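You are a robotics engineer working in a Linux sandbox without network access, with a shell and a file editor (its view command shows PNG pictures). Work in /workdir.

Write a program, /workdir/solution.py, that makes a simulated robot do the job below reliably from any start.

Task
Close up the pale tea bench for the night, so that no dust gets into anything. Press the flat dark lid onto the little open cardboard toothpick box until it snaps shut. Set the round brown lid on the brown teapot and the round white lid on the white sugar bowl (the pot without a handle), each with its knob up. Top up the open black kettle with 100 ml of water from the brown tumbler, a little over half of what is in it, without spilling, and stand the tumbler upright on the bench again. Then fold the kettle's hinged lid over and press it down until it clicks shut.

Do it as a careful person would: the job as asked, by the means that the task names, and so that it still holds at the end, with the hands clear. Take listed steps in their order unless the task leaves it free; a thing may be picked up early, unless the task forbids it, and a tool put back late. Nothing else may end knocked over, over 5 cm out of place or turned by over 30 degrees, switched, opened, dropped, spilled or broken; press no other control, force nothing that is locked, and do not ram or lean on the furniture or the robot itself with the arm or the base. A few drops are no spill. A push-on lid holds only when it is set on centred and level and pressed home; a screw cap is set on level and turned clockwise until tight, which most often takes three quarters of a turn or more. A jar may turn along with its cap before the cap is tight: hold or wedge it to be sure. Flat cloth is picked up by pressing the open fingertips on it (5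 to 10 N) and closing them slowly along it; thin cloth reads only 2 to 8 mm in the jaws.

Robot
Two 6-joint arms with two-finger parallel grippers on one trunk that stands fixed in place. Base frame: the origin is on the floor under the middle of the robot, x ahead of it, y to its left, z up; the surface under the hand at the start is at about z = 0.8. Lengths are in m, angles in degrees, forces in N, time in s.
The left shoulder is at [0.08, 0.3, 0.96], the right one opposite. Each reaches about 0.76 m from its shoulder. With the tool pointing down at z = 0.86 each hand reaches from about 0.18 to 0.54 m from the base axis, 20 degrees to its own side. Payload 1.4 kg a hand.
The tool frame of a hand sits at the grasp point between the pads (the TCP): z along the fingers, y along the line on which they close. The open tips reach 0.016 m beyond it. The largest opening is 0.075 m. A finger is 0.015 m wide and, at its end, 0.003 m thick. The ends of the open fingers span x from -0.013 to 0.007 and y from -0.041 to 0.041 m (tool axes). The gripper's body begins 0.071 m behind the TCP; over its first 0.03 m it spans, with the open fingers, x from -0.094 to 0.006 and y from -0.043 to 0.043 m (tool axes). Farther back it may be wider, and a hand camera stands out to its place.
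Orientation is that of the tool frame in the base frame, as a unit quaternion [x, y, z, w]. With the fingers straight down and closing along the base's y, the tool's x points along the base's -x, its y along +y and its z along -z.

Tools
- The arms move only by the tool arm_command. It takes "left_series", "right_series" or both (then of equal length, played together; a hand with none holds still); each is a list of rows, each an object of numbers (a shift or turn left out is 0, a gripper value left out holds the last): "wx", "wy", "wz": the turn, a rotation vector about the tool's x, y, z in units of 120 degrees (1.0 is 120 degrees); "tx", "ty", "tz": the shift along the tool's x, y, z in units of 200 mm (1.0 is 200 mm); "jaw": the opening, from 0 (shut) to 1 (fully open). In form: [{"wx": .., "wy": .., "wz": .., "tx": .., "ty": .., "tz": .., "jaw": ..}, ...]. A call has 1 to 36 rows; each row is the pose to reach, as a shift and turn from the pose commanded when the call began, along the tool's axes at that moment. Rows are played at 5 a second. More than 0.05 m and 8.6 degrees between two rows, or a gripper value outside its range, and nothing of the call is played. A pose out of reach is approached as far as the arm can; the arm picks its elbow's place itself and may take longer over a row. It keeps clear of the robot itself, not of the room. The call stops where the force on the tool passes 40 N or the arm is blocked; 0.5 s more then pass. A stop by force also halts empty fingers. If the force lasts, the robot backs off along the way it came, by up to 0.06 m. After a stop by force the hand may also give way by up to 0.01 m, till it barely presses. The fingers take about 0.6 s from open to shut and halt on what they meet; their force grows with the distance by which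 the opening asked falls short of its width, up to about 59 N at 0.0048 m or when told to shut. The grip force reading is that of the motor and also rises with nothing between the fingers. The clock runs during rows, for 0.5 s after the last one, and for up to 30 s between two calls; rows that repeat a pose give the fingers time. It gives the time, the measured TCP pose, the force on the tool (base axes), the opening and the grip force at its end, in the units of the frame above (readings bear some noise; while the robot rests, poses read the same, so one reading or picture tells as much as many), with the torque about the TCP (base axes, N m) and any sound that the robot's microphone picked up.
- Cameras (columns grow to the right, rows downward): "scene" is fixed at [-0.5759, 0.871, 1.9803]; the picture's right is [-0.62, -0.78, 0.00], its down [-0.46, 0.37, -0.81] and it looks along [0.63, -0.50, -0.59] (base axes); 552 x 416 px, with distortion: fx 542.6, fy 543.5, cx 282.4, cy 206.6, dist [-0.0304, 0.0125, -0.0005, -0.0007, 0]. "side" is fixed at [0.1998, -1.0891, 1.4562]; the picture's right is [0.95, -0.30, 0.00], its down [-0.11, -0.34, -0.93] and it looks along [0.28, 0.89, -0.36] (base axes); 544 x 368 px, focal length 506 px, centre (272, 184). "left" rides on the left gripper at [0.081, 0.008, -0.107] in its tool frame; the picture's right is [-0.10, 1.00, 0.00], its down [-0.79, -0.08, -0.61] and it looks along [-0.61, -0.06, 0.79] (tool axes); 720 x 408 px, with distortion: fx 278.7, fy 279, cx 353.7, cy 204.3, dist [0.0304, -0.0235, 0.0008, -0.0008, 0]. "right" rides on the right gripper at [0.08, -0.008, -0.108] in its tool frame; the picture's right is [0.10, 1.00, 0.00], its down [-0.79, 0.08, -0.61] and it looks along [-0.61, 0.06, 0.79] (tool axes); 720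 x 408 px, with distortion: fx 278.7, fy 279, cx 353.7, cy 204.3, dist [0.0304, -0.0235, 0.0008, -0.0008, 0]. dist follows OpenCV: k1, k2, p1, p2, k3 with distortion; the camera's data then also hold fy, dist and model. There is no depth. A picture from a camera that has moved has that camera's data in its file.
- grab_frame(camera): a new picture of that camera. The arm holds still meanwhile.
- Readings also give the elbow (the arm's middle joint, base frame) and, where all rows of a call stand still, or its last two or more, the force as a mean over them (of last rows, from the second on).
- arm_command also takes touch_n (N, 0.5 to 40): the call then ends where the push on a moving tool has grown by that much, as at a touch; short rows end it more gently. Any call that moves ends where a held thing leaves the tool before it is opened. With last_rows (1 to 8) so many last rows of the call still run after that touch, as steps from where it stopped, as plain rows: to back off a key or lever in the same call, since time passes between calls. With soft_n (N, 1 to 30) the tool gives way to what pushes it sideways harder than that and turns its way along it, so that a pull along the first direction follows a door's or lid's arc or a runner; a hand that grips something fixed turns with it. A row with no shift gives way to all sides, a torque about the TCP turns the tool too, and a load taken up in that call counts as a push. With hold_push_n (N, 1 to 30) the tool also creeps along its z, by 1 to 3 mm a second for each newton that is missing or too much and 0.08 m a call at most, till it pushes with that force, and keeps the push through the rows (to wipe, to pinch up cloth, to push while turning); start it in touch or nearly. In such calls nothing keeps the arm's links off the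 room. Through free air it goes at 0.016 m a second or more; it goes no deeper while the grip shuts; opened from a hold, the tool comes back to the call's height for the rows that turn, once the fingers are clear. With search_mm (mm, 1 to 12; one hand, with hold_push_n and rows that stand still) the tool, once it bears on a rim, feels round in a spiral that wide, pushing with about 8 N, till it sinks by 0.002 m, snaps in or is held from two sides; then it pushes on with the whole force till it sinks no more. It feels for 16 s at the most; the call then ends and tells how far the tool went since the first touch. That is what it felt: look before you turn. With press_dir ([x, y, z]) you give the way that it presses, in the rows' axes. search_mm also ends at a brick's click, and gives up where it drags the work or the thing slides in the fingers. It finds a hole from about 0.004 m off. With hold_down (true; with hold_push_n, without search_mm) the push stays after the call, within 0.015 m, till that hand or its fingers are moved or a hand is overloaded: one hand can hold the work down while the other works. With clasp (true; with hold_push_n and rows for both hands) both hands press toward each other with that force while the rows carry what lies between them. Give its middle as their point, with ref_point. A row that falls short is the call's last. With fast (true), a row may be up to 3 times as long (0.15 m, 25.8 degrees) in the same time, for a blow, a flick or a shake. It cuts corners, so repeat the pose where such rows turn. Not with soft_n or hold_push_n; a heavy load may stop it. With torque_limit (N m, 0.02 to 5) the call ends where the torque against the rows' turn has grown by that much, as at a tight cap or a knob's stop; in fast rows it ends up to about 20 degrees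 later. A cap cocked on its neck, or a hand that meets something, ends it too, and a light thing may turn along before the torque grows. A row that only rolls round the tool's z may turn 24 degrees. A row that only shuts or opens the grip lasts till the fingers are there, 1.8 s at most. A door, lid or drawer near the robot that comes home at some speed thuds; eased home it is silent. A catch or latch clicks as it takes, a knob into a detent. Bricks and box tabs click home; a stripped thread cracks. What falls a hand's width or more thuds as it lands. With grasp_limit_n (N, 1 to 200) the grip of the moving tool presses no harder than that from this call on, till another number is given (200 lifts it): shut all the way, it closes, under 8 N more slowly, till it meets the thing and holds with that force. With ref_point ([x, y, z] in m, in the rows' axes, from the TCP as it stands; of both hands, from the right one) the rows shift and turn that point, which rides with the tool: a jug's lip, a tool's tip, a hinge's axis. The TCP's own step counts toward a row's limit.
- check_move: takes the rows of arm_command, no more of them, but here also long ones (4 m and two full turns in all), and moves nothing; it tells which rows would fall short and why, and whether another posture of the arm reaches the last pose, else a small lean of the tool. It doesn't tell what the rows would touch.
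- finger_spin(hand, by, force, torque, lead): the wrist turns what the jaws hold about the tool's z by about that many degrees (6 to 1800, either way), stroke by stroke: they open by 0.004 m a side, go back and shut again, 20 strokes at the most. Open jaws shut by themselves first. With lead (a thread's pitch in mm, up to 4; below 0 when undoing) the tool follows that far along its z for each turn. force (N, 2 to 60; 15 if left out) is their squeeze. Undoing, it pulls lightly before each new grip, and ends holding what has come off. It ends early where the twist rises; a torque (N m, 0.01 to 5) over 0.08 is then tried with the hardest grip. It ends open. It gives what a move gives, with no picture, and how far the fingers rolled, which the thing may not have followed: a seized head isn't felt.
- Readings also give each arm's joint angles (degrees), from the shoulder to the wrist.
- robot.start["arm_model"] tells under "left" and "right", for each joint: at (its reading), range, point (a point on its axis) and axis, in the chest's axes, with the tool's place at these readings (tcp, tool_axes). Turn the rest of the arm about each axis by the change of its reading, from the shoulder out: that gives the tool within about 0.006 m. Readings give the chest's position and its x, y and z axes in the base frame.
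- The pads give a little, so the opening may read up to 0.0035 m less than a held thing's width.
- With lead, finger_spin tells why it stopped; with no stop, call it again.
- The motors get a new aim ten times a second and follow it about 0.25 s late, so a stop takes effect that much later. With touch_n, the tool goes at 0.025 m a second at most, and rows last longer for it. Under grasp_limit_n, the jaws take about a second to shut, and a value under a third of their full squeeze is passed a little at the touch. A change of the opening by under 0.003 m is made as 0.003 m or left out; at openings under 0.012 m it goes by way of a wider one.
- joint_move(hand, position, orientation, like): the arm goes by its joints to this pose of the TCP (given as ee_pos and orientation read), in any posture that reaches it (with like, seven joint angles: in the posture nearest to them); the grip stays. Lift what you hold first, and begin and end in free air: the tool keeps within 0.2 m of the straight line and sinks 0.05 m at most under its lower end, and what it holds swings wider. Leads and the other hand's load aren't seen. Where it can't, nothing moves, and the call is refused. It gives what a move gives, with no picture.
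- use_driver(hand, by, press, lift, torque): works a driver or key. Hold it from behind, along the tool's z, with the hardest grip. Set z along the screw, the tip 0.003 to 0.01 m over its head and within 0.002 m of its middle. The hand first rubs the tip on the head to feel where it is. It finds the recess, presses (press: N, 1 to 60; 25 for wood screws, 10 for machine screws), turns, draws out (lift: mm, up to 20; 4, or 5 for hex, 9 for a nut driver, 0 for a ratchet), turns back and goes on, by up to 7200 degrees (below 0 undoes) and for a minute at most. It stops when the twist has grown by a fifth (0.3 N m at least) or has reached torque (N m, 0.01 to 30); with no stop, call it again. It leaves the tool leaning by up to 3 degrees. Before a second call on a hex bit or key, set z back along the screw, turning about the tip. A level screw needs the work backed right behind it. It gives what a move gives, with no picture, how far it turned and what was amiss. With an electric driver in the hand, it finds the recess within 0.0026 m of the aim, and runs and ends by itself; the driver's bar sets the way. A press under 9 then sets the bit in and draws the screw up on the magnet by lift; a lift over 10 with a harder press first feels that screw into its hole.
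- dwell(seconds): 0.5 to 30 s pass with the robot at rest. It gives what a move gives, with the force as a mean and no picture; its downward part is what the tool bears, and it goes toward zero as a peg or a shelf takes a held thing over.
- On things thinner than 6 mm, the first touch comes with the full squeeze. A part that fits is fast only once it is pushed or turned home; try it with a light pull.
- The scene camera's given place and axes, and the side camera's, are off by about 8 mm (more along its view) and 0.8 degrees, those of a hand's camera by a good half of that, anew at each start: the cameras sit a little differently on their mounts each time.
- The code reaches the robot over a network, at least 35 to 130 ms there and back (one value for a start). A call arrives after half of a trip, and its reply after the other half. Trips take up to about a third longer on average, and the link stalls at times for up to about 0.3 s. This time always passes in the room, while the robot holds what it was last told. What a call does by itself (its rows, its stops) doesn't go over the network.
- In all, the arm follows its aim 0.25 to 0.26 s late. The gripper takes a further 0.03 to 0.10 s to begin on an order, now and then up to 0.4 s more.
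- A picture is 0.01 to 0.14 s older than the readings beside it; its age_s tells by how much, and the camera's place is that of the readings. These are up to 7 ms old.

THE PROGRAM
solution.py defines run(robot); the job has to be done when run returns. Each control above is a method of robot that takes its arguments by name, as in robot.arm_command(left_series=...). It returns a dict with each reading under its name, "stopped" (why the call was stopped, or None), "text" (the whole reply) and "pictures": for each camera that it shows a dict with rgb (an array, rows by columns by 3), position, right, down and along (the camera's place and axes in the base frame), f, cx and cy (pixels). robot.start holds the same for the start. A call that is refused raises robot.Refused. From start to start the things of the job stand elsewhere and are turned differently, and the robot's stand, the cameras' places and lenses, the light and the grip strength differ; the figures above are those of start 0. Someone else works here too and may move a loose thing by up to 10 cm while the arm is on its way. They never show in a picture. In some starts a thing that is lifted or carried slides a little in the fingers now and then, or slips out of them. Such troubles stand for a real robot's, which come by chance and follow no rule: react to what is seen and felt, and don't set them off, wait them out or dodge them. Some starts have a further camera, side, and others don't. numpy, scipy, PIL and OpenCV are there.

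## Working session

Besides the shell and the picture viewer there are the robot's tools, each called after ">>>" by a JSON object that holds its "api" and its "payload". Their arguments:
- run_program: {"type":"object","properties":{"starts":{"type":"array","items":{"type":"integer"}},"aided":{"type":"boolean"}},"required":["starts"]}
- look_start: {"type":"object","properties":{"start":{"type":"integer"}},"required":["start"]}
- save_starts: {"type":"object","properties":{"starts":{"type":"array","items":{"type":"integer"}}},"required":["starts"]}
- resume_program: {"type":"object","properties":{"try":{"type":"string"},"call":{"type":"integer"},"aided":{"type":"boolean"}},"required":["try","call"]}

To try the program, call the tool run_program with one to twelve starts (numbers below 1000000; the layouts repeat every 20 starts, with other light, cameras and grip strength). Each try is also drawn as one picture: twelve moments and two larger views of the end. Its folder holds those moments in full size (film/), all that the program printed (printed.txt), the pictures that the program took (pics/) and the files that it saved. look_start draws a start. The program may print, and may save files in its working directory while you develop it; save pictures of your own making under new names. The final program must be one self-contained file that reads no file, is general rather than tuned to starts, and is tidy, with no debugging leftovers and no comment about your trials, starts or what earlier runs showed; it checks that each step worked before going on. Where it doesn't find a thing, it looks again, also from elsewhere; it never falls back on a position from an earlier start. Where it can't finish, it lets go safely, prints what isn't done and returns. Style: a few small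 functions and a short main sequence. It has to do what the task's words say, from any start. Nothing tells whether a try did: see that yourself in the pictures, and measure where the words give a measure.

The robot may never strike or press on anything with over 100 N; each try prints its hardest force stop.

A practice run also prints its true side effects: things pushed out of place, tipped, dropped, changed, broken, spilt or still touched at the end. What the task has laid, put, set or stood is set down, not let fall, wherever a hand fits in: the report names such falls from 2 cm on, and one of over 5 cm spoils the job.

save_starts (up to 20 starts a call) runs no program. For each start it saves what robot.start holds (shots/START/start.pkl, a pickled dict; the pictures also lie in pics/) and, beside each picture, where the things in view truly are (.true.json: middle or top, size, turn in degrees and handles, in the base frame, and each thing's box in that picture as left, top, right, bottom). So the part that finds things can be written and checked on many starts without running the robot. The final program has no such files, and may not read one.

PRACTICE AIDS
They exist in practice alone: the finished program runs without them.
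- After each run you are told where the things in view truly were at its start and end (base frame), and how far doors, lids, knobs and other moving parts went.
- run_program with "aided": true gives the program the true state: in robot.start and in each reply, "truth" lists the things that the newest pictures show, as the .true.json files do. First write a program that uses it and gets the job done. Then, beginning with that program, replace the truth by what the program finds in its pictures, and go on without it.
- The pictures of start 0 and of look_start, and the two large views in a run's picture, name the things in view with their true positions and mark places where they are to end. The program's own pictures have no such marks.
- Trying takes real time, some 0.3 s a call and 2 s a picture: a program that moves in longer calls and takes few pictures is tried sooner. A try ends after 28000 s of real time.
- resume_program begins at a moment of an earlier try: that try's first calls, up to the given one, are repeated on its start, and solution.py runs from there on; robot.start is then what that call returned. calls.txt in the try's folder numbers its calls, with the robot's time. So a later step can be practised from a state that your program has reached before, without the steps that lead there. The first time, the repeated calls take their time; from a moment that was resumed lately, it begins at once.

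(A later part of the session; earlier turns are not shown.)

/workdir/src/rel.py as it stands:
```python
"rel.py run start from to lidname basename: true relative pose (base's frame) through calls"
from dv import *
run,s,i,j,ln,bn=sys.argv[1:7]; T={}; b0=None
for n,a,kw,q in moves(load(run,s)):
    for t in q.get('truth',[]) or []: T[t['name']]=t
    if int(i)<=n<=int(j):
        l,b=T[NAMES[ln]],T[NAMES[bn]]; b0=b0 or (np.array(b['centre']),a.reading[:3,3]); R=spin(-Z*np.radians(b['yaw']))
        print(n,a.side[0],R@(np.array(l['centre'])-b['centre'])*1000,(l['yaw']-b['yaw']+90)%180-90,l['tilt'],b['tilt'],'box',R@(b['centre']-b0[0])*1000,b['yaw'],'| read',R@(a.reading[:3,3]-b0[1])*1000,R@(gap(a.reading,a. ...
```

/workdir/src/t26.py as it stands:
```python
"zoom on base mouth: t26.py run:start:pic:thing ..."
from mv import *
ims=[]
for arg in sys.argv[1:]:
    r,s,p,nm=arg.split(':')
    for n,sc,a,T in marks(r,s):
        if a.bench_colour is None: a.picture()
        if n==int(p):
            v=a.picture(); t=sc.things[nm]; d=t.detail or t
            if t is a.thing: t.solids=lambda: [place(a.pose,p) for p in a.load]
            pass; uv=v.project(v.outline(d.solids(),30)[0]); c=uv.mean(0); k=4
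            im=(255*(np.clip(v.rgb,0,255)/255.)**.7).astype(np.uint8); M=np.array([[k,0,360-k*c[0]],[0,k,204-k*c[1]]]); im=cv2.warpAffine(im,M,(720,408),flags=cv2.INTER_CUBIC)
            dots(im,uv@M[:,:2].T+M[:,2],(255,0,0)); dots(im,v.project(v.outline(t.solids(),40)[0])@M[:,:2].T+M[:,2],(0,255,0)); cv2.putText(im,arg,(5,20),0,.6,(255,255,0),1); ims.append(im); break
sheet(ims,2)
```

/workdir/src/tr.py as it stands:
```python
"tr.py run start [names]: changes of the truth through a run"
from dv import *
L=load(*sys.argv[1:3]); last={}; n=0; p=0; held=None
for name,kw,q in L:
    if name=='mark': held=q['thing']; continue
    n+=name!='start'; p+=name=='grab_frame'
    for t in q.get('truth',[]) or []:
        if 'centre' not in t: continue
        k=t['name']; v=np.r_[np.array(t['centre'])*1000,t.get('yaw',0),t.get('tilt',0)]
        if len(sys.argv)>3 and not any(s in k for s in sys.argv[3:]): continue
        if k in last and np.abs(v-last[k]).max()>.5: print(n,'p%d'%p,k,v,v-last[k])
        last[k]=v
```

>>> {"api": "run_program", "payload": {"starts": [5,7,4], "aided": true}}

```text
start 5: the program ran to its end; ended at 286 s after 203 calls; force stops 0; side effects: pick box/cap is still touched; picture: runs/030_start5/film.png
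truly, at the start (base frame, m): empty toothpick box middle [0.421, 0.052, 0.81], turned 134.0 degrees; teapot lid middle [0.4, -0.205, 0.816], turned -101.0 degrees; brown teapot middle [0.587, -0.277, 0.847], turned -155.0 degrees; sugar bowl lid middle [0.416, -0.056, 0.818], turned -46.0 degrees; sugar bowl middle [0.58, -0.07, 0.832], turned 90.0 degrees; smoked tumbler middle [0.58, 0.28, 0.865], turned 90.0 degrees; kettle middle [0.64, 0.087, 0.914], turned -90.0 degrees; kettle lid middle [0.641, 0.065, 1.072], turned to 82.0 degrees (shut 0.0, open 82.0); white guest towel middle [0.474, 0.34, 0.812], its own corners [[0.528, 0.278, 0.803], [0.531, 0.283, 0.809], [0.553, 0.297, 0.807], [0.529, 0.276, 0.819]], 29% lying open; toothpick box lid middle [0.43, 0.18, 0.804], turned 90.0 degrees; blue teacup middle [0.5, -0.55, 0.836], turned -140.0 degrees; kettle switch middle [0.543, 0.063, 0.838], turned to 0.0 degrees (shut 0.0, open 14.0); towel warmer switch middle [0.588, 0.54, 0.834], turned to -7.0 degrees (shut -7.0, open 7.0); kettle base middle [0.64, 0.118, 0.811], turned -90.0 degrees; tea tray middle [0.54, -0.64, 0.825], turned 90.0 degrees; teaspoon middle [0.61, -0.65, 0.816], turned 95.0 degrees
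truly, at the end (base frame, m): empty toothpick box middle [0.416, 0.057, 0.81], turned 128.0 degrees; teapot lid middle [0.4, -0.205, 0.816], turned -101.0 degrees; brown teapot middle [0.587, -0.277, 0.847], turned -155.0 degrees; sugar bowl lid middle [0.416, -0.056, 0.818], turned -46.0 degrees; sugar bowl middle [0.58, -0.07, 0.832], turned 90.0 degrees; smoked tumbler middle [0.58, 0.28, 0.865], turned 90.0 degrees; kettle middle [0.64, 0.087, 0.914], turned -90.0 degrees; tea bench top [0.58, -0.15, 0.8], turned 90.0 degrees; kettle lid middle [0.641, 0.065, 1.072], turned to 82.0 degrees (shut 0.0, open 82.0); toothpick box lid middle [0.424, 0.049, 0.898], turned 128.0 degrees; kettle switch middle [0.543, 0.063, 0.838], turned to 0.0 degrees (shut 0.0, open 14.0); kettle base middle [0.64, 0.118, 0.811], turned -90.0 degrees; white guest towel middle [0.474, 0.34, 0.812], its own corners [[0.528, 0.278, 0.803], [0.531, 0.283, 0.809], [0.553, 0.297, 0.807], [0.529, 0.276, 0.819]], 29% lying open; blue teacup middle [0.5, -0.55, 0.836], turned -140.0 degrees
truly, parts that move: kettle lid turns from 0 (shut) to 82 (open) degrees: 82 at the start, 82 to 82 on the way, 82 at the end; kettle switch turns from 0 (shut) to 14 (open) degrees: 0 at the start, 0 to 0 on the way, 0 at the end; towel warmer switch turns from -7 (shut) to 7 (open) degrees: -7 at the start, -7 to -7 on the way, -7 at the end; dial turns from 0 (shut) to 355 (open) degrees: 0 at the start, 0 to 0 on the way, 0 at the end; teapot cupboard left door turns from 0 (shut) to 95 (open) degrees: 0 at the start, 0 to 0 on the way, 0 at the end

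start 7: the program ran to its end; ended at 280 s after 206 calls; force stops 0; side effects: pick box/cap is still touched; picture: runs/030_start7/film.png
truly, at the start (base frame, m): empty toothpick box middle [0.355, 0.043, 0.81], turned -153.0 degrees; teapot lid middle [0.35, -0.208, 0.816], turned 177.0 degrees; brown teapot middle [0.536, -0.255, 0.847], turned -38.0 degrees; sugar bowl lid middle [0.341, -0.078, 0.818], turned 84.0 degrees; sugar bowl middle [0.53, -0.07, 0.832], turned 90.0 degrees; smoked tumbler middle [0.53, 0.28, 0.865], turned 90.0 degrees; kettle middle [0.59, 0.087, 0.914], turned -90.0 degrees; kettle lid middle [0.591, 0.065, 1.072], turned to 82.0 degrees (shut 0.0, open 82.0); white guest towel middle [0.424, 0.34, 0.812], its own corners [[0.478, 0.278, 0.803], [0.481, 0.283, 0.809], [0.503, 0.297, 0.807], [0.479, 0.276, 0.819]], 29% lying open; toothpick box lid middle [0.38, 0.18, 0.804], turned 90.0 degrees; blue teacup middle [0.45, -0.55, 0.836], turned -140.0 degrees; kettle switch middle [0.493, 0.063, 0.838], turned to 0.0 degrees (shut 0.0, open 14.0); kettle base middle [0.59, 0.118, 0.811], turned -90.0 degrees; towel warmer switch middle [0.538, 0.54, 0.834], turned to -7.0 degrees (shut -7.0, open 7.0); tea tray middle [0.49, -0.64, 0.825], turned 90.0 degrees; tea strainer middle [0.76, -0.4, 0.824], turned 98.0 degrees
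truly, at the end (base frame, m): empty toothpick box middle [0.358, 0.047, 0.81], turned -157.0 degrees; teapot lid middle [0.35, -0.208, 0.816], turned 177.0 degrees; brown teapot middle [0.536, -0.255, 0.847], turned -38.0 degrees; sugar bowl lid middle [0.341, -0.078, 0.818], turned 84.0 degrees; sugar bowl middle [0.53, -0.07, 0.832], turned 90.0 degrees; smoked tumbler middle [0.53, 0.28, 0.865], turned 90.0 degrees; kettle middle [0.59, 0.087, 0.914], turned -90.0 degrees; kettle lid middle [0.591, 0.065, 1.072], turned to 82.0 degrees (shut 0.0, open 82.0); toothpick box lid middle [0.359, 0.044, 0.9], turned 22.0 degrees; kettle switch middle [0.493, 0.063, 0.838], turned to 0.0 degrees (shut 0.0, open 14.0); kettle base middle [0.59, 0.118, 0.811], turned -90.0 degrees; white guest towel middle [0.424, 0.34, 0.812], its own corners [[0.478, 0.278, 0.803], [0.481, 0.283, 0.809], [0.503, 0.297, 0.807], [0.479, 0.276, 0.819]], 29% lying open; blue teacup middle [0.45, -0.55, 0.836], turned -140.0 degrees
truly, parts that move: kettle lid turns from 0 (shut) to 82 (open) degrees: 82 at the start, 82 to 82 on the way, 82 at the end; kettle switch turns from 0 (shut) to 14 (open) degrees: 0 at the start, 0 to 0 on the way, 0 at the end; towel warmer switch turns from -7 (shut) to 7 (open) degrees: -7 at the start, -7 to -7 on the way, -7 at the end; dial turns from 0 (shut) to 355 (open) degrees: 0 at the start, 0 to 0 on the way, 0 at the end; teapot cupboard left door turns from 0 (shut) to 95 (open) degrees: 0 at the start, 0 to 0 on the way, 0 at the end

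start 4: the program ran to its end; ended at 560 s after 394 calls; force stops 0; side effects: pick box/cap is still touched; picture: runs/030_start4/film.png
truly, at the start (base frame, m): empty toothpick box middle [0.449, 0.226, 0.81], turned -134.0 degrees; teapot lid middle [0.353, -0.185, 0.816], turned 88.0 degrees; brown teapot middle [0.526, -0.181, 0.847], turned 11.0 degrees; sugar bowl lid middle [0.39, -0.014, 0.818], turned -153.0 degrees; sugar bowl middle [0.53, 0.03, 0.832], turned 90.0 degrees; smoked tumbler middle [0.53, 0.38, 0.865], turned 90.0 degrees; kettle middle [0.59, 0.187, 0.914], turned -90.0 degrees; tea bench top [0.53, -0.05, 0.8], turned 90.0 degrees; kettle lid middle [0.591, 0.165, 1.072], turned to 82.0 degrees (shut 0.0, open 82.0); toothpick box lid middle [0.38, 0.28, 0.804], turned 90.0 degrees; white guest towel middle [0.424, 0.44, 0.812], its own corners [[0.478, 0.378, 0.803], [0.481, 0.383, 0.809], [0.503, 0.397, 0.807], [0.479, 0.376, 0.819]], 29% lying open; blue teacup middle [0.45, -0.45, 0.836], turned -140.0 degrees; kettle switch middle [0.493, 0.163, 0.838], turned to 0.0 degrees (shut 0.0, open 14.0); kettle base middle [0.59, 0.218, 0.811], turned -90.0 degrees; tea tray middle [0.49, -0.54, 0.825], turned 90.0 degrees; teaspoon middle [0.56, -0.55, 0.816], turned 95.0 degrees
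truly, at the end (base frame, m): empty toothpick box middle [0.462, 0.224, 0.81], turned -133.0 degrees; teapot lid middle [0.353, -0.185, 0.816], turned 88.0 degrees; brown teapot middle [0.526, -0.181, 0.847], turned 11.0 degrees; sugar bowl lid middle [0.39, -0.014, 0.818], turned -153.0 degrees; sugar bowl middle [0.53, 0.03, 0.832], turned 90.0 degrees; smoked tumbler middle [0.53, 0.38, 0.865], turned 90.0 degrees; kettle middle [0.591, 0.186, 0.914], turned -90.0 degrees; tea bench top [0.53, -0.05, 0.8], turned 90.0 degrees; kettle lid middle [0.591, 0.164, 1.072], turned to 81.8 degrees (shut 0.0, open 82.0); toothpick box lid middle [0.443, 0.236, 0.897], turned 48.0 degrees; kettle switch middle [0.494, 0.163, 0.838], turned to 0.0 degrees (shut 0.0, open 14.0); kettle base middle [0.59, 0.218, 0.811], turned -90.0 degrees; white guest towel middle [0.424, 0.44, 0.812], its own corners [[0.478, 0.378, 0.803], [0.481, 0.383, 0.809], [0.503, 0.397, 0.807], [0.479, 0.376, 0.819]], 29% lying open; blue teacup middle [0.45, -0.45, 0.836], turned -140.0 degrees; kettle base cord middle [0.786, 0.344, 0.827]; tea tray middle [0.49, -0.54, 0.825], turned 90.0 degrees
truly, parts that move: kettle lid turns from 0 (shut) to 82 (open) degrees: 82 at the start, 81.8 to 82 on the way, 81.8 at the end; kettle switch turns from 0 (shut) to 14 (open) degrees: 0 at the start, 0 to 0 on the way, 0 at the end; towel warmer switch turns from -7 (shut) to 7 (open) degrees: -7 at the start, -7 to -7 on the way, -7 at the end
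```

```bash
cd /workdir; for s in 5 7 4; do echo == $s; grep -h "TRIAL\|HANG\|TROUBLE\|close_on" runs/030_start$s/notes.txt | cut -d' ' -f1,4- | cut -c1-200; grep -c inspect runs/030_start$s/notes.txt; done
```

```text
== 5
36 close_on left box lid w36.9 lean15 [-0.2 -0.5 -1.   0.  -0.   0.1]
56 TRIAL [-1 -1] [-0.8 -1.3 -0.2] -9 -11 22 y-2 t15/0 | -5 -9 19 y-2 t15/0 |  0 -6 17 y-1 t15/0 |  0 -3 14 y-1 t9/0 |  0  0  8 y 0 t0/0 F0 up1.7 
72 TRIAL [1 1] [0.4 1.1 0.1]  7 11 24 y-1 t16/0 |  3  8 18 y-1 t16/0 | -0  6 17 y-2 t16/0 | -0  3 14 y-1 t10/0 |  1  1  8 y 0 t0/0 F0 up1.4 
88 TRIAL [ 1 -1] [-0.6 -0.8  0.5] 11 -10 21 y 1 t15/0 |  0 -8 19 y 2 t15/0 | -0 -5 16 y 2 t15/0 | -1 -1 14 y 1 t9/0 |  0  0  9 y 0 t0/0 F1 up2.6 
104 TRIAL [-1  1] [ 1.6  0.3 -0.9] -7 10 23 y-1 t16/0 | -2  7 18 y-1 t16/0 | -0  6 17 y 1 t16/0 |  1  1 15 y 1 t10/0 |  1 -1  8 y 0 t0/0 F2 up0.6 
120 TRIAL [-1 -1] [-1.   1.6  0.1] -11 -9 22 y-1 t15/0 | -5 -5 19 y-1 t15/0 |  0 -3 18 y-1 t15/0 | -1 -1 13 y 0 t9/0 |  0  0  8 y 0 t1/0 F-0 up2.2 
136 TRIAL [1 1] [-1.7 -0.1 -0.8]  6 10 23 y-2 t16/0 |  2  6 18 y-2 t15/0 | -0  4 18 y-2 t16/0 |  0  0 14 y 0 t10/0 | -1 -1 10 y 0 t1/0 F1 up2.8 
152 TRIAL [ 1 -1] [-0.6 -0.5 -0.5]  7 -11 24 y 1 t15/0 |  2 -9 19 y 1 t15/0 |  0 -4 18 y 1 t15/0 |  0 -1 14 y 1 t9/0 |  1  1 10 y-1 t0/0 F0 up3.0 
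168 TRIAL [-1  1] [ 0.6 -0.1 -0.4] -7  8 22 y 1 t16/0 | -2  7 18 y 1 t16/0 |  0  4 18 y 2 t16/0 |  0  0 14 y 0 t9/0 |  1 -1 11 y 0 t1/0 F0 up4.5 
184 TRIAL [-1 -1] [ 0.4  0.8 -1.2] -10 -10 23 y-2 t15/0 | -4 -5 19 y-2 t15/0 |  0 -4 17 y-2 t15/0 |  0 -1 14 y-1 t9/0 | -1  1  8 y 1 t0/0 F-0 up1.6 
200 TRIAL [1 1] [-0.3 -1.  -0.1]  6  8 22 y-1 t16/0 |  1  4 19 y-1 t16/0 | -0  3 16 y-1 t16/0 |  0  0 15 y 0 t10/0 | -1 -1  8 y 0 t1/0 F-0 up1.4 
0
== 7
37 close_on left box lid w61.8 lean15 [ 1.1 -0.1 -0.  -0.6 -0.5  0.3]
59 TRIAL [-1 -1] [-0.8 -1.3 -0.2]  9 12 25 y-1 t16/0 |  3  8 17 y-1 t16/0 |  0  5 17 y-1 t16/0 | -0  1 12 y-1 t10/1 |  0  0  8 y 0 t1/0 F-1 up1.8 
75 TRIAL [1 1] [0.4 1.1 0.1] -7 -11 24 y 0 t15/0 | -1 -7 19 y-1 t15/0 | -0 -7 16 y-2 t15/0 |  1 -0 16 y-1 t9/0 |  0  0  9 y 1 t0/0 F1 up2.0 
91 TRIAL [ 1 -1] [-0.6 -0.8  0.5] -7 11 21 y 1 t16/0 | -1  9 19 y 1 t16/0 | -1  6 17 y 2 t16/0 |  0  3 13 y 0 t10/0 |  0  3 13 y-1 t1/1 F1 up6.8 
107 TRIAL [-1  1] [ 1.6  0.3 -0.9]  8 -9 23 y-1 t15/0 |  3 -6 19 y-1 t15/0 |  1 -6 18 y 1 t15/0 |  0  0 13 y 1 t9/0 | -1  0 10 y 0 t1/0 F-0 up2.8 
123 TRIAL [-1 -1] [-1.   1.6  0.1]  9  9 21 y 0 t16/0 |  4  5 18 y 0 t16/0 |  0  1 16 y-1 t16/0 |  0  1 15 y 0 t10/0 | -0 -1  8 y 0 t1/0 F0 up1.4 
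139 TRIAL [1 1] [-1.7 -0.1 -0.8] -5 -10 24 y-2 t15/0 | -1 -5 20 y-2 t15/0 |  1 -5 18 y-4 t15/0 | -0 -1 15 y-2 t9/0 | -0 -1  8 y 0 t0/0 F1 up1.0 
155 TRIAL [ 1 -1] [-0.6 -0.5 -0.5] -7 10 22 y 1 t16/0 | -2  8 19 y 1 t16/0 | -0  7 17 y 2 t16/0 |  1  2 14 y 1 t10/0 |  1  2 14 y 0 t1/1 F2 up6.9 
171 TRIAL [-1  1] [ 0.6 -0.1 -0.4]  9 -9 23 y 0 t15/0 |  2 -5 20 y 0 t15/0 |  1 -4 19 y 1 t15/0 | -0 -1 13 y 0 t9/0 |  0  0  9 y 0 t1/0 F-0 up2.1 
187 TRIAL [-1 -1] [ 0.4  0.8 -1.2]  7  8 21 y-2 t16/0 |  3  5 17 y-2 t16/0 | -0  4 20 y-3 t16/0 |  0  1 12 y 0 t10/0 |  0  0 10 y 0 t1/0 F-1 up2.7 
203 TRIAL [1 1] [-0.3 -1.  -0.1] -7 -9 22 y-1 t15/0 | -2 -5 21 y-1 t15/0 |  1 -4 18 y-2 t14/0 |  0  0 17 y 0 t9/1 |  1 -0  8 y 1 t1/1 F0 up1.1 
0
== 4
66 survey TROUBLE can't find the box
128 survey TROUBLE can't find the box
180 close_on left box lid w61.6 lean28 [ 0.4  0.8 -1.7  0.2 -0.1 -0. ]
217 TRIAL [1 1] [0.4 1.1 0.1] -8 -10 24 y-1 t15/0 | -1 -8 17 y-1 t15/0 |  1 -4 22 y-2 t16/0 |  4 -1 17 y 0 t9/0 |  2  1 10 y-1 t2/4 F2 up4.6 
260 TRIAL [-1  1] [ 1.6  0.3 -0.9]  6 -10 24 y 0 t16/0 |  2 -8 19 y 1 t15/0 |  1 -5 20 y 2 t16/0 | -1 -2 15 y 1 t9/0 | -1  1  9 y 0 t1/0 F0 up1.7 
301 TRIAL [1 1] [-1.7 -0.1 -0.8] -6 -15 24 y-2 t15/0 |  0 -12 19 y-2 t15/0 |  2 -10 19 y-2 t15/0 |  4 -7 17 y 0 t10/0 |  4 -6 13 y 0 t1/0 F3 up5.6 
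346 TRIAL [-1  1] [ 0.6 -0.1 -0.4]  6 -16 24 y 1 t16/0 |  2 -14 20 y 0 t16/0 | -2 -9 20 y 0 t15/0 | -7 -5 17 y-1 t10/0 | -8 -6 14 y 0 t1/0 F3 up6.2 
391 TRIAL [1 1] [-0.3 -1.  -0.1] -6 -16 22 y 0 t15/0 | -1 -12 21 y 0 t15/0 |  0 -11 19 y-1 t15/0 |  3 -8 17 y 0 t10/0 |  2 -5 14 y 1 t1/0 F4 up5.7 
9
```

```bash
cd /workdir/src; export OMP_NUM_THREADS=1; sed -n '1,200p' ../runs/030_start4/notes.txt | cut -c1-110 | awk 'NR<=22 || (NR>36 && NR<50)'; python3 mv.py 30 4 1 3 5 45 46 48
```

```text
66 t114 p18 survey TROUBLE can't find the box
66 t114 p18 can't find the box
128 t219 p36 survey TROUBLE can't find the box
128 t219 p36 can't find the box
170 t287 p48 survey
175 t294 p49 confirm box lid True [379.7 277.7]
178 t297 p50 confirm box lid True [378.9 278.1]
180 t300 p50 close_on left box lid w61.6 lean28 [ 0.4  0.8 -1.7  0.2 -0.1 -0. ]
187 t309 p52 confirm box True [448.6 224.1]
189 t311 p53 check_hold True [-0.   0.2  0.1  0.1  0.1 -0.2]
192 t313 p54 confirm box True [449.  224.1]
194 t314 p55 check_hold True [-0.   0.1  0.1  0.1  0.1 -0.2]
197 t316 p56 confirm box True [448.8 223.9]
199 t318 p57 check_hold False [0. 0. 0. 0. 0. 0.]
204 t324 p59 check_hold True [ 0.1  0.2 -0.   0.1  0.1 -0.2]
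204 t324 p59 inspect
207 t328 p60 confirm box True [448.8 224. ]
209 t330 p61 check_hold False [0. 0. 0. 0. 0. 0.]
217 t344 p61 TRIAL [1 1] [0.4 1.1 0.1] -8 -10 24 y-1 t15/0 | -1 -8 17 y-1 t15/0 |  1 -4 22 y-2 t16/0 |  4 -1 1
223 t351 p62 confirm box True [446.7 225.4]
225 t353 p63 check_hold False [0. 0. 0. 0. 0. 0.]
230 t359 p65 check_hold True [ 0.2  0.1  0.1 -0.2  0.3  0.3]
276 t416 p79 confirm box True [450.7 236.2]
278 t418 p80 check_hold False [0. 0. 0. 0. 0. 0.]
281 t420 p81 confirm box True [450.5 236.4]
283 t421 p82 check_hold False [0. 0. 0. 0. 0. 0.]
288 t428 p84 check_hold True [ 0.   0.   0.  -0.   0.1 -0. ]
288 t428 p84 inspect
291 t433 p85 confirm box True [450.4 236.4]
293 t434 p86 check_hold False [0. 0. 0. 0. 0. 0.]
301 t449 p86 TRIAL [1 1] [-1.7 -0.1 -0.8] -6 -15 24 y-2 t15/0 |  0 -12 19 y-2 t15/0 |  2 -10 19 y-2 t15/0 |  4
309 t457 p88 confirm box True [453.7 230.3]
311 t459 p89 check_hold False [0. 0. 0. 0. 0. 0.]
316 t465 p91 check_hold True [ 0.   0.   0.  -0.   0.1 -0. ]
316 t465 p91 inspect
```

View /workdir/view/a.png

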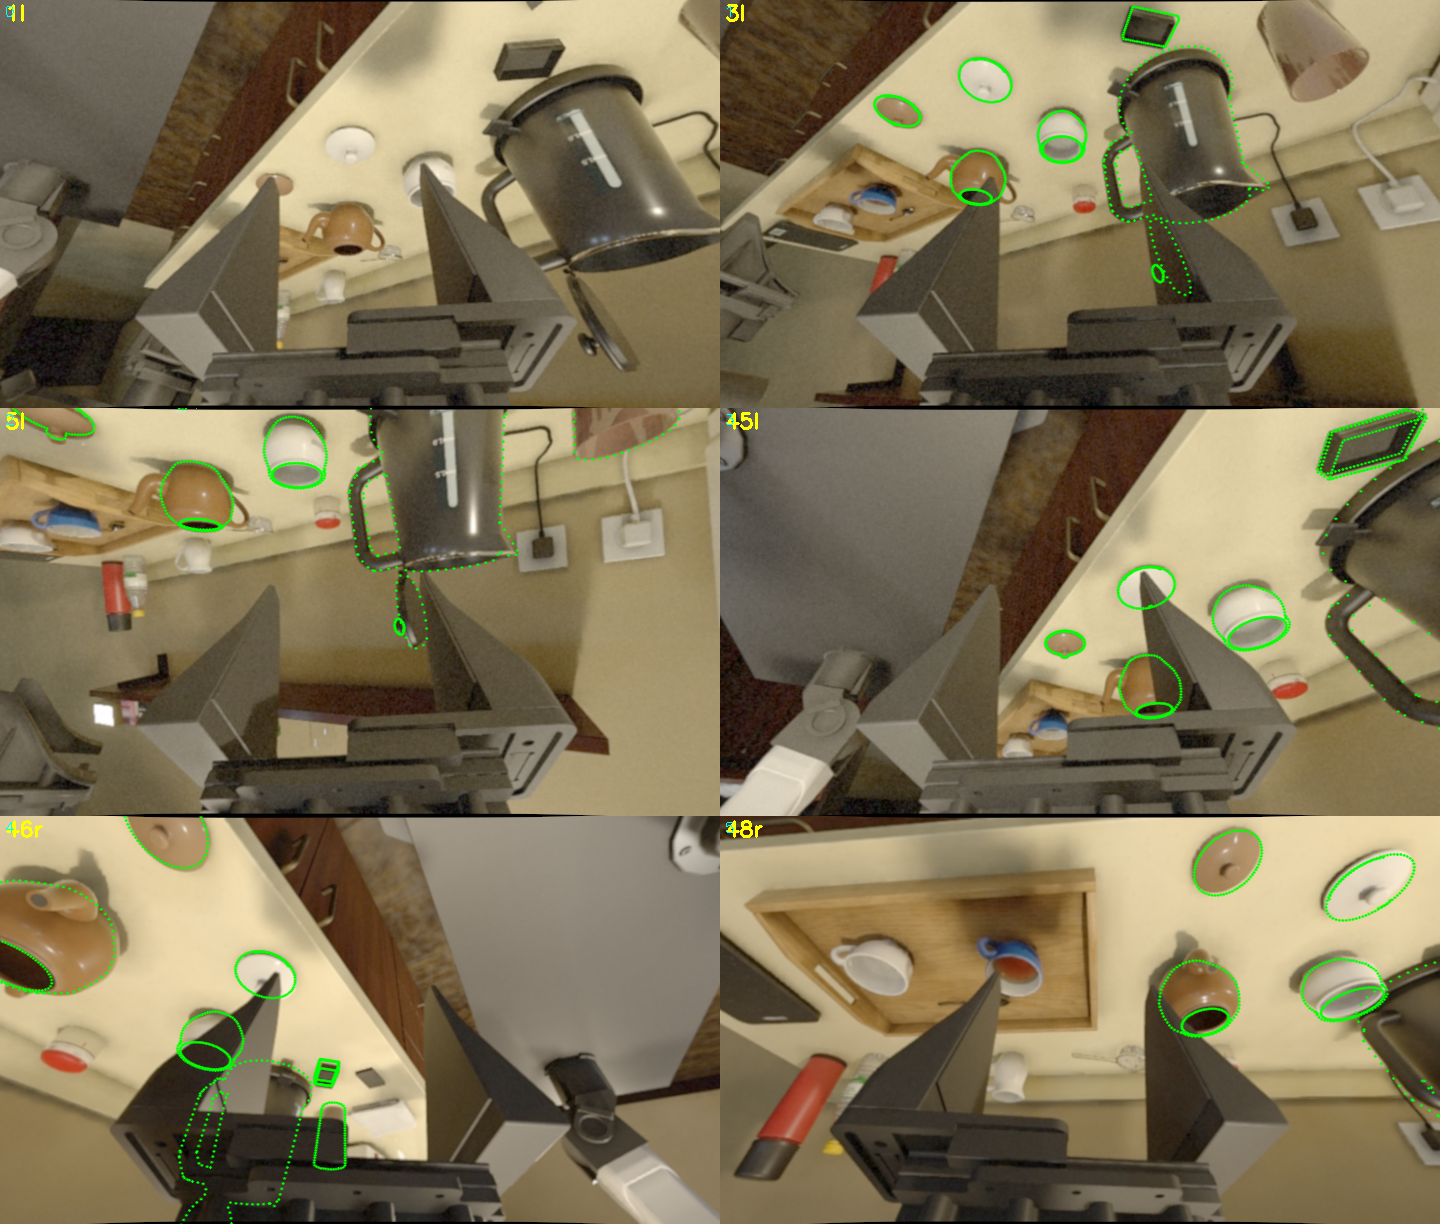

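```bash
cd /workdir/src; export OMP_NUM_THREADS=1; python3 rel.py 30 4 292 302 "box lid" box | cut -c1-170; python3 rel.py 30 4 209 218 "box lid" box | cut -c1-170; python3 mv.py 30 4 61 86; ls ../runs/030_start4/film | head -20
```

```text
294 l [-26.2 -26.2  41. ] -2.0 15 0 box [0. 0. 0.] -132.0 | read [0. 0. 0.] [ 1.  -0.7 -3.3] [-0.5  0.7  1.6] []
295 l [-17.5 -23.9  34. ] -1.0 15 0 box [0. 0. 0.] -132.0 | read [10.   3.9 -7.4] [0.4 1.3 1.2] [-2.3  0.9 -0.1] []
296 l [-11.5 -17.1  31. ] -2.0 15 0 box [0. 0. 0.] -132.0 | read [ 16.4  10.2 -10.8] [ 1.4 -0.2 -4. ] [-1.  -1.3  1.3] []
297 l [ -6.5 -15.2  24. ] -2.0 15 0 box [0. 0. 0.] -132.0 | read [ 21.4  12.4 -17.6] [ 1.8 -0.1 -4.1] [-0.2  0.2  1.9] []
298 l [  0.1 -12.   19. ] -2.0 15 0 box [0. 0. 0.] -132.0 | read [ 27.6  15.1 -21.8] [ 1.3  0.3 -3.4] [-0.1 -1.3  2.3] []
299 l [  2.3 -10.   19. ] -2.0 15 0 box [0.7 0.7 0. ] -132.0 | read [ 31.1  18.1 -22.4] [ 1.5  0.7 -0.9] [-2.3  1.   0.6] []
300 l [ 4.  -7.2 17. ] 0.0 10 0 box [2.2 3.5 0. ] -133.0 | read [ 34.2  24.3 -23.1] [-0.6  3.   4.8] [-0.3 -1.2 -2. ] []
301 l [ 4.  -5.8 13. ] 0.0 1 0 box [1.7 7.  0. ] -133.0 | read [ 34.8  30.7 -24.6] [ 3.4 -2.9 -6.8] [ 1.3 -2.6  3.4] []
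302 l [ 4.  -5.8 14. ] 0.0 1 0 box [1.7 7.  0. ] -133.0 | read [ 34.   31.6 -23.8] [ 0.8 -0.9 -0.8] [ 2.  -3.7 -0.1] []
210 l [-28.  -21.4  44. ] -1.0 16 0 box [0. 0. 0.] -134.0 | read [0. 0. 0.] [ 1.8 -1.1 -4.2] [-0.3  0.4  1.2] []
211 l [-18.7 -18.1  34. ] -1.0 16 0 box [0. 0. 0.] -134.0 | read [10.5  3.8 -9.8] [ 1.5 -0.6 -2.8] [-1.4  0.3  1.2] []
212 l [-13.  -13.9  30. ] -1.0 16 0 box [0. 0. 0.] -134.0 | read [ 16.3   7.6 -14.3] [ 2.   0.1 -4.3] [-0.4 -0.3  2.5] []
213 l [ -8.  -10.5  24. ] -1.0 15 0 box [0. 0. 0.] -134.0 | read [ 21.4  12.  -20.1] [ 2.2  0.  -3.6] [-1.  -1.5  1.7] []
214 l [-0.8 -7.8 17. ] -1.0 15 0 box [0. 0. 0.] -134.0 | read [ 28.2  14.3 -26. ] [-0.   1.5  2.8] [-2.4  1.2  0.7] []
215 l [ 0.6 -3.6 22. ] -2.0 16 0 box [0.7 0.7 0. ] -133.0 | read [ 31.2  18.7 -21.9] [0.  0.5 3.5] [-1.8  0.8 -1.9] []
216 l [ 3.5 -0.8 17. ] 0.0 9 0 box [1.4 1.4 0. ] -134.0 | read [ 34.8  22.7 -25.2] [-0.5  0.8 -0.9] [ 1.2 -2.3  0.4] []
217 l [ 2.1  0.6 10. ] -1.0 2 4 box [0.1 2.8 2. ] -133.0 | read [ 34.1  26.9 -27.8] [ 3.8 -1.7 -6.5] [ 1.2 -3.5  2.5] []
218 l [ 2.9  1.3 11. ] -1.0 2 4 box [0.1 2.8 2. ] -133.0 | read [ 33.   26.9 -27.2] [ 1.1 -0.  -0.6] [ 0.3 -0.5  0.5] []
00_0s.png
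01_31s.png
02_58s.png
03_88s.png
04_114s.png
05_144s.png
06_183s.png
07_230s.png
08_287s.png
09_377s.png
10_468s.png
11_560s.png
```

View /workdir/view/a.png

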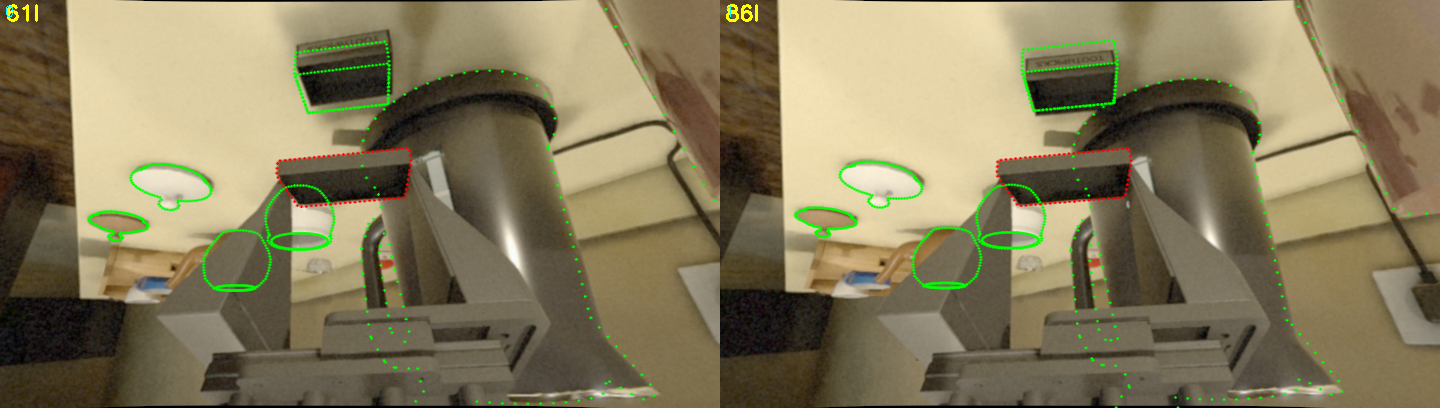

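```bash
cd /workdir/src; export OMP_NUM_THREADS=1; python3 t26.py 30:4:53:box 30:4:61:box 30:4:85:box 30:4:86:box; python3 tr.py 30 4 "empty" | head -12
```

```text
215 p61 empty toothpick box [ 449.  225.  810. -133.    0.] [ 0. -1.  0.  1.  0.]
216 p61 empty toothpick box [ 449.  224.  810. -134.    0.] [ 0. -1.  0. -1.  0.]
217 p61 empty toothpick box [ 451.  224.  812. -133.    4.] [2. 0. 2. 1. 4.]
219 p61 empty toothpick box [ 446.  228.  810. -132.    0.] [-5.  4. -2.  1. -4.]
258 p74 empty toothpick box [ 451.  230.  810. -133.    0.] [ 5.  2.  0. -1.  0.]
259 p74 empty toothpick box [ 452.  231.  810. -133.    0.] [1. 1. 0. 0. 0.]
260 p74 empty toothpick box [ 455.  234.  810. -132.    0.] [3. 3. 0. 1. 0.]
299 p86 empty toothpick box [ 455.  233.  810. -132.    0.] [ 0. -1.  0.  0.  0.]
300 p86 empty toothpick box [ 456.  230.  810. -133.    0.] [ 1. -3.  0. -1.  0.]
301 p86 empty toothpick box [ 459.  228.  810. -133.    0.] [ 3. -2.  0.  0.  0.]
345 p100 empty toothpick box [ 460.  228.  810. -133.    0.] [1. 0. 0. 0. 0.]
346 p100 empty toothpick box [ 461.  229.  810. -133.    0.] [1. 1. 0. 0. 0.]
```

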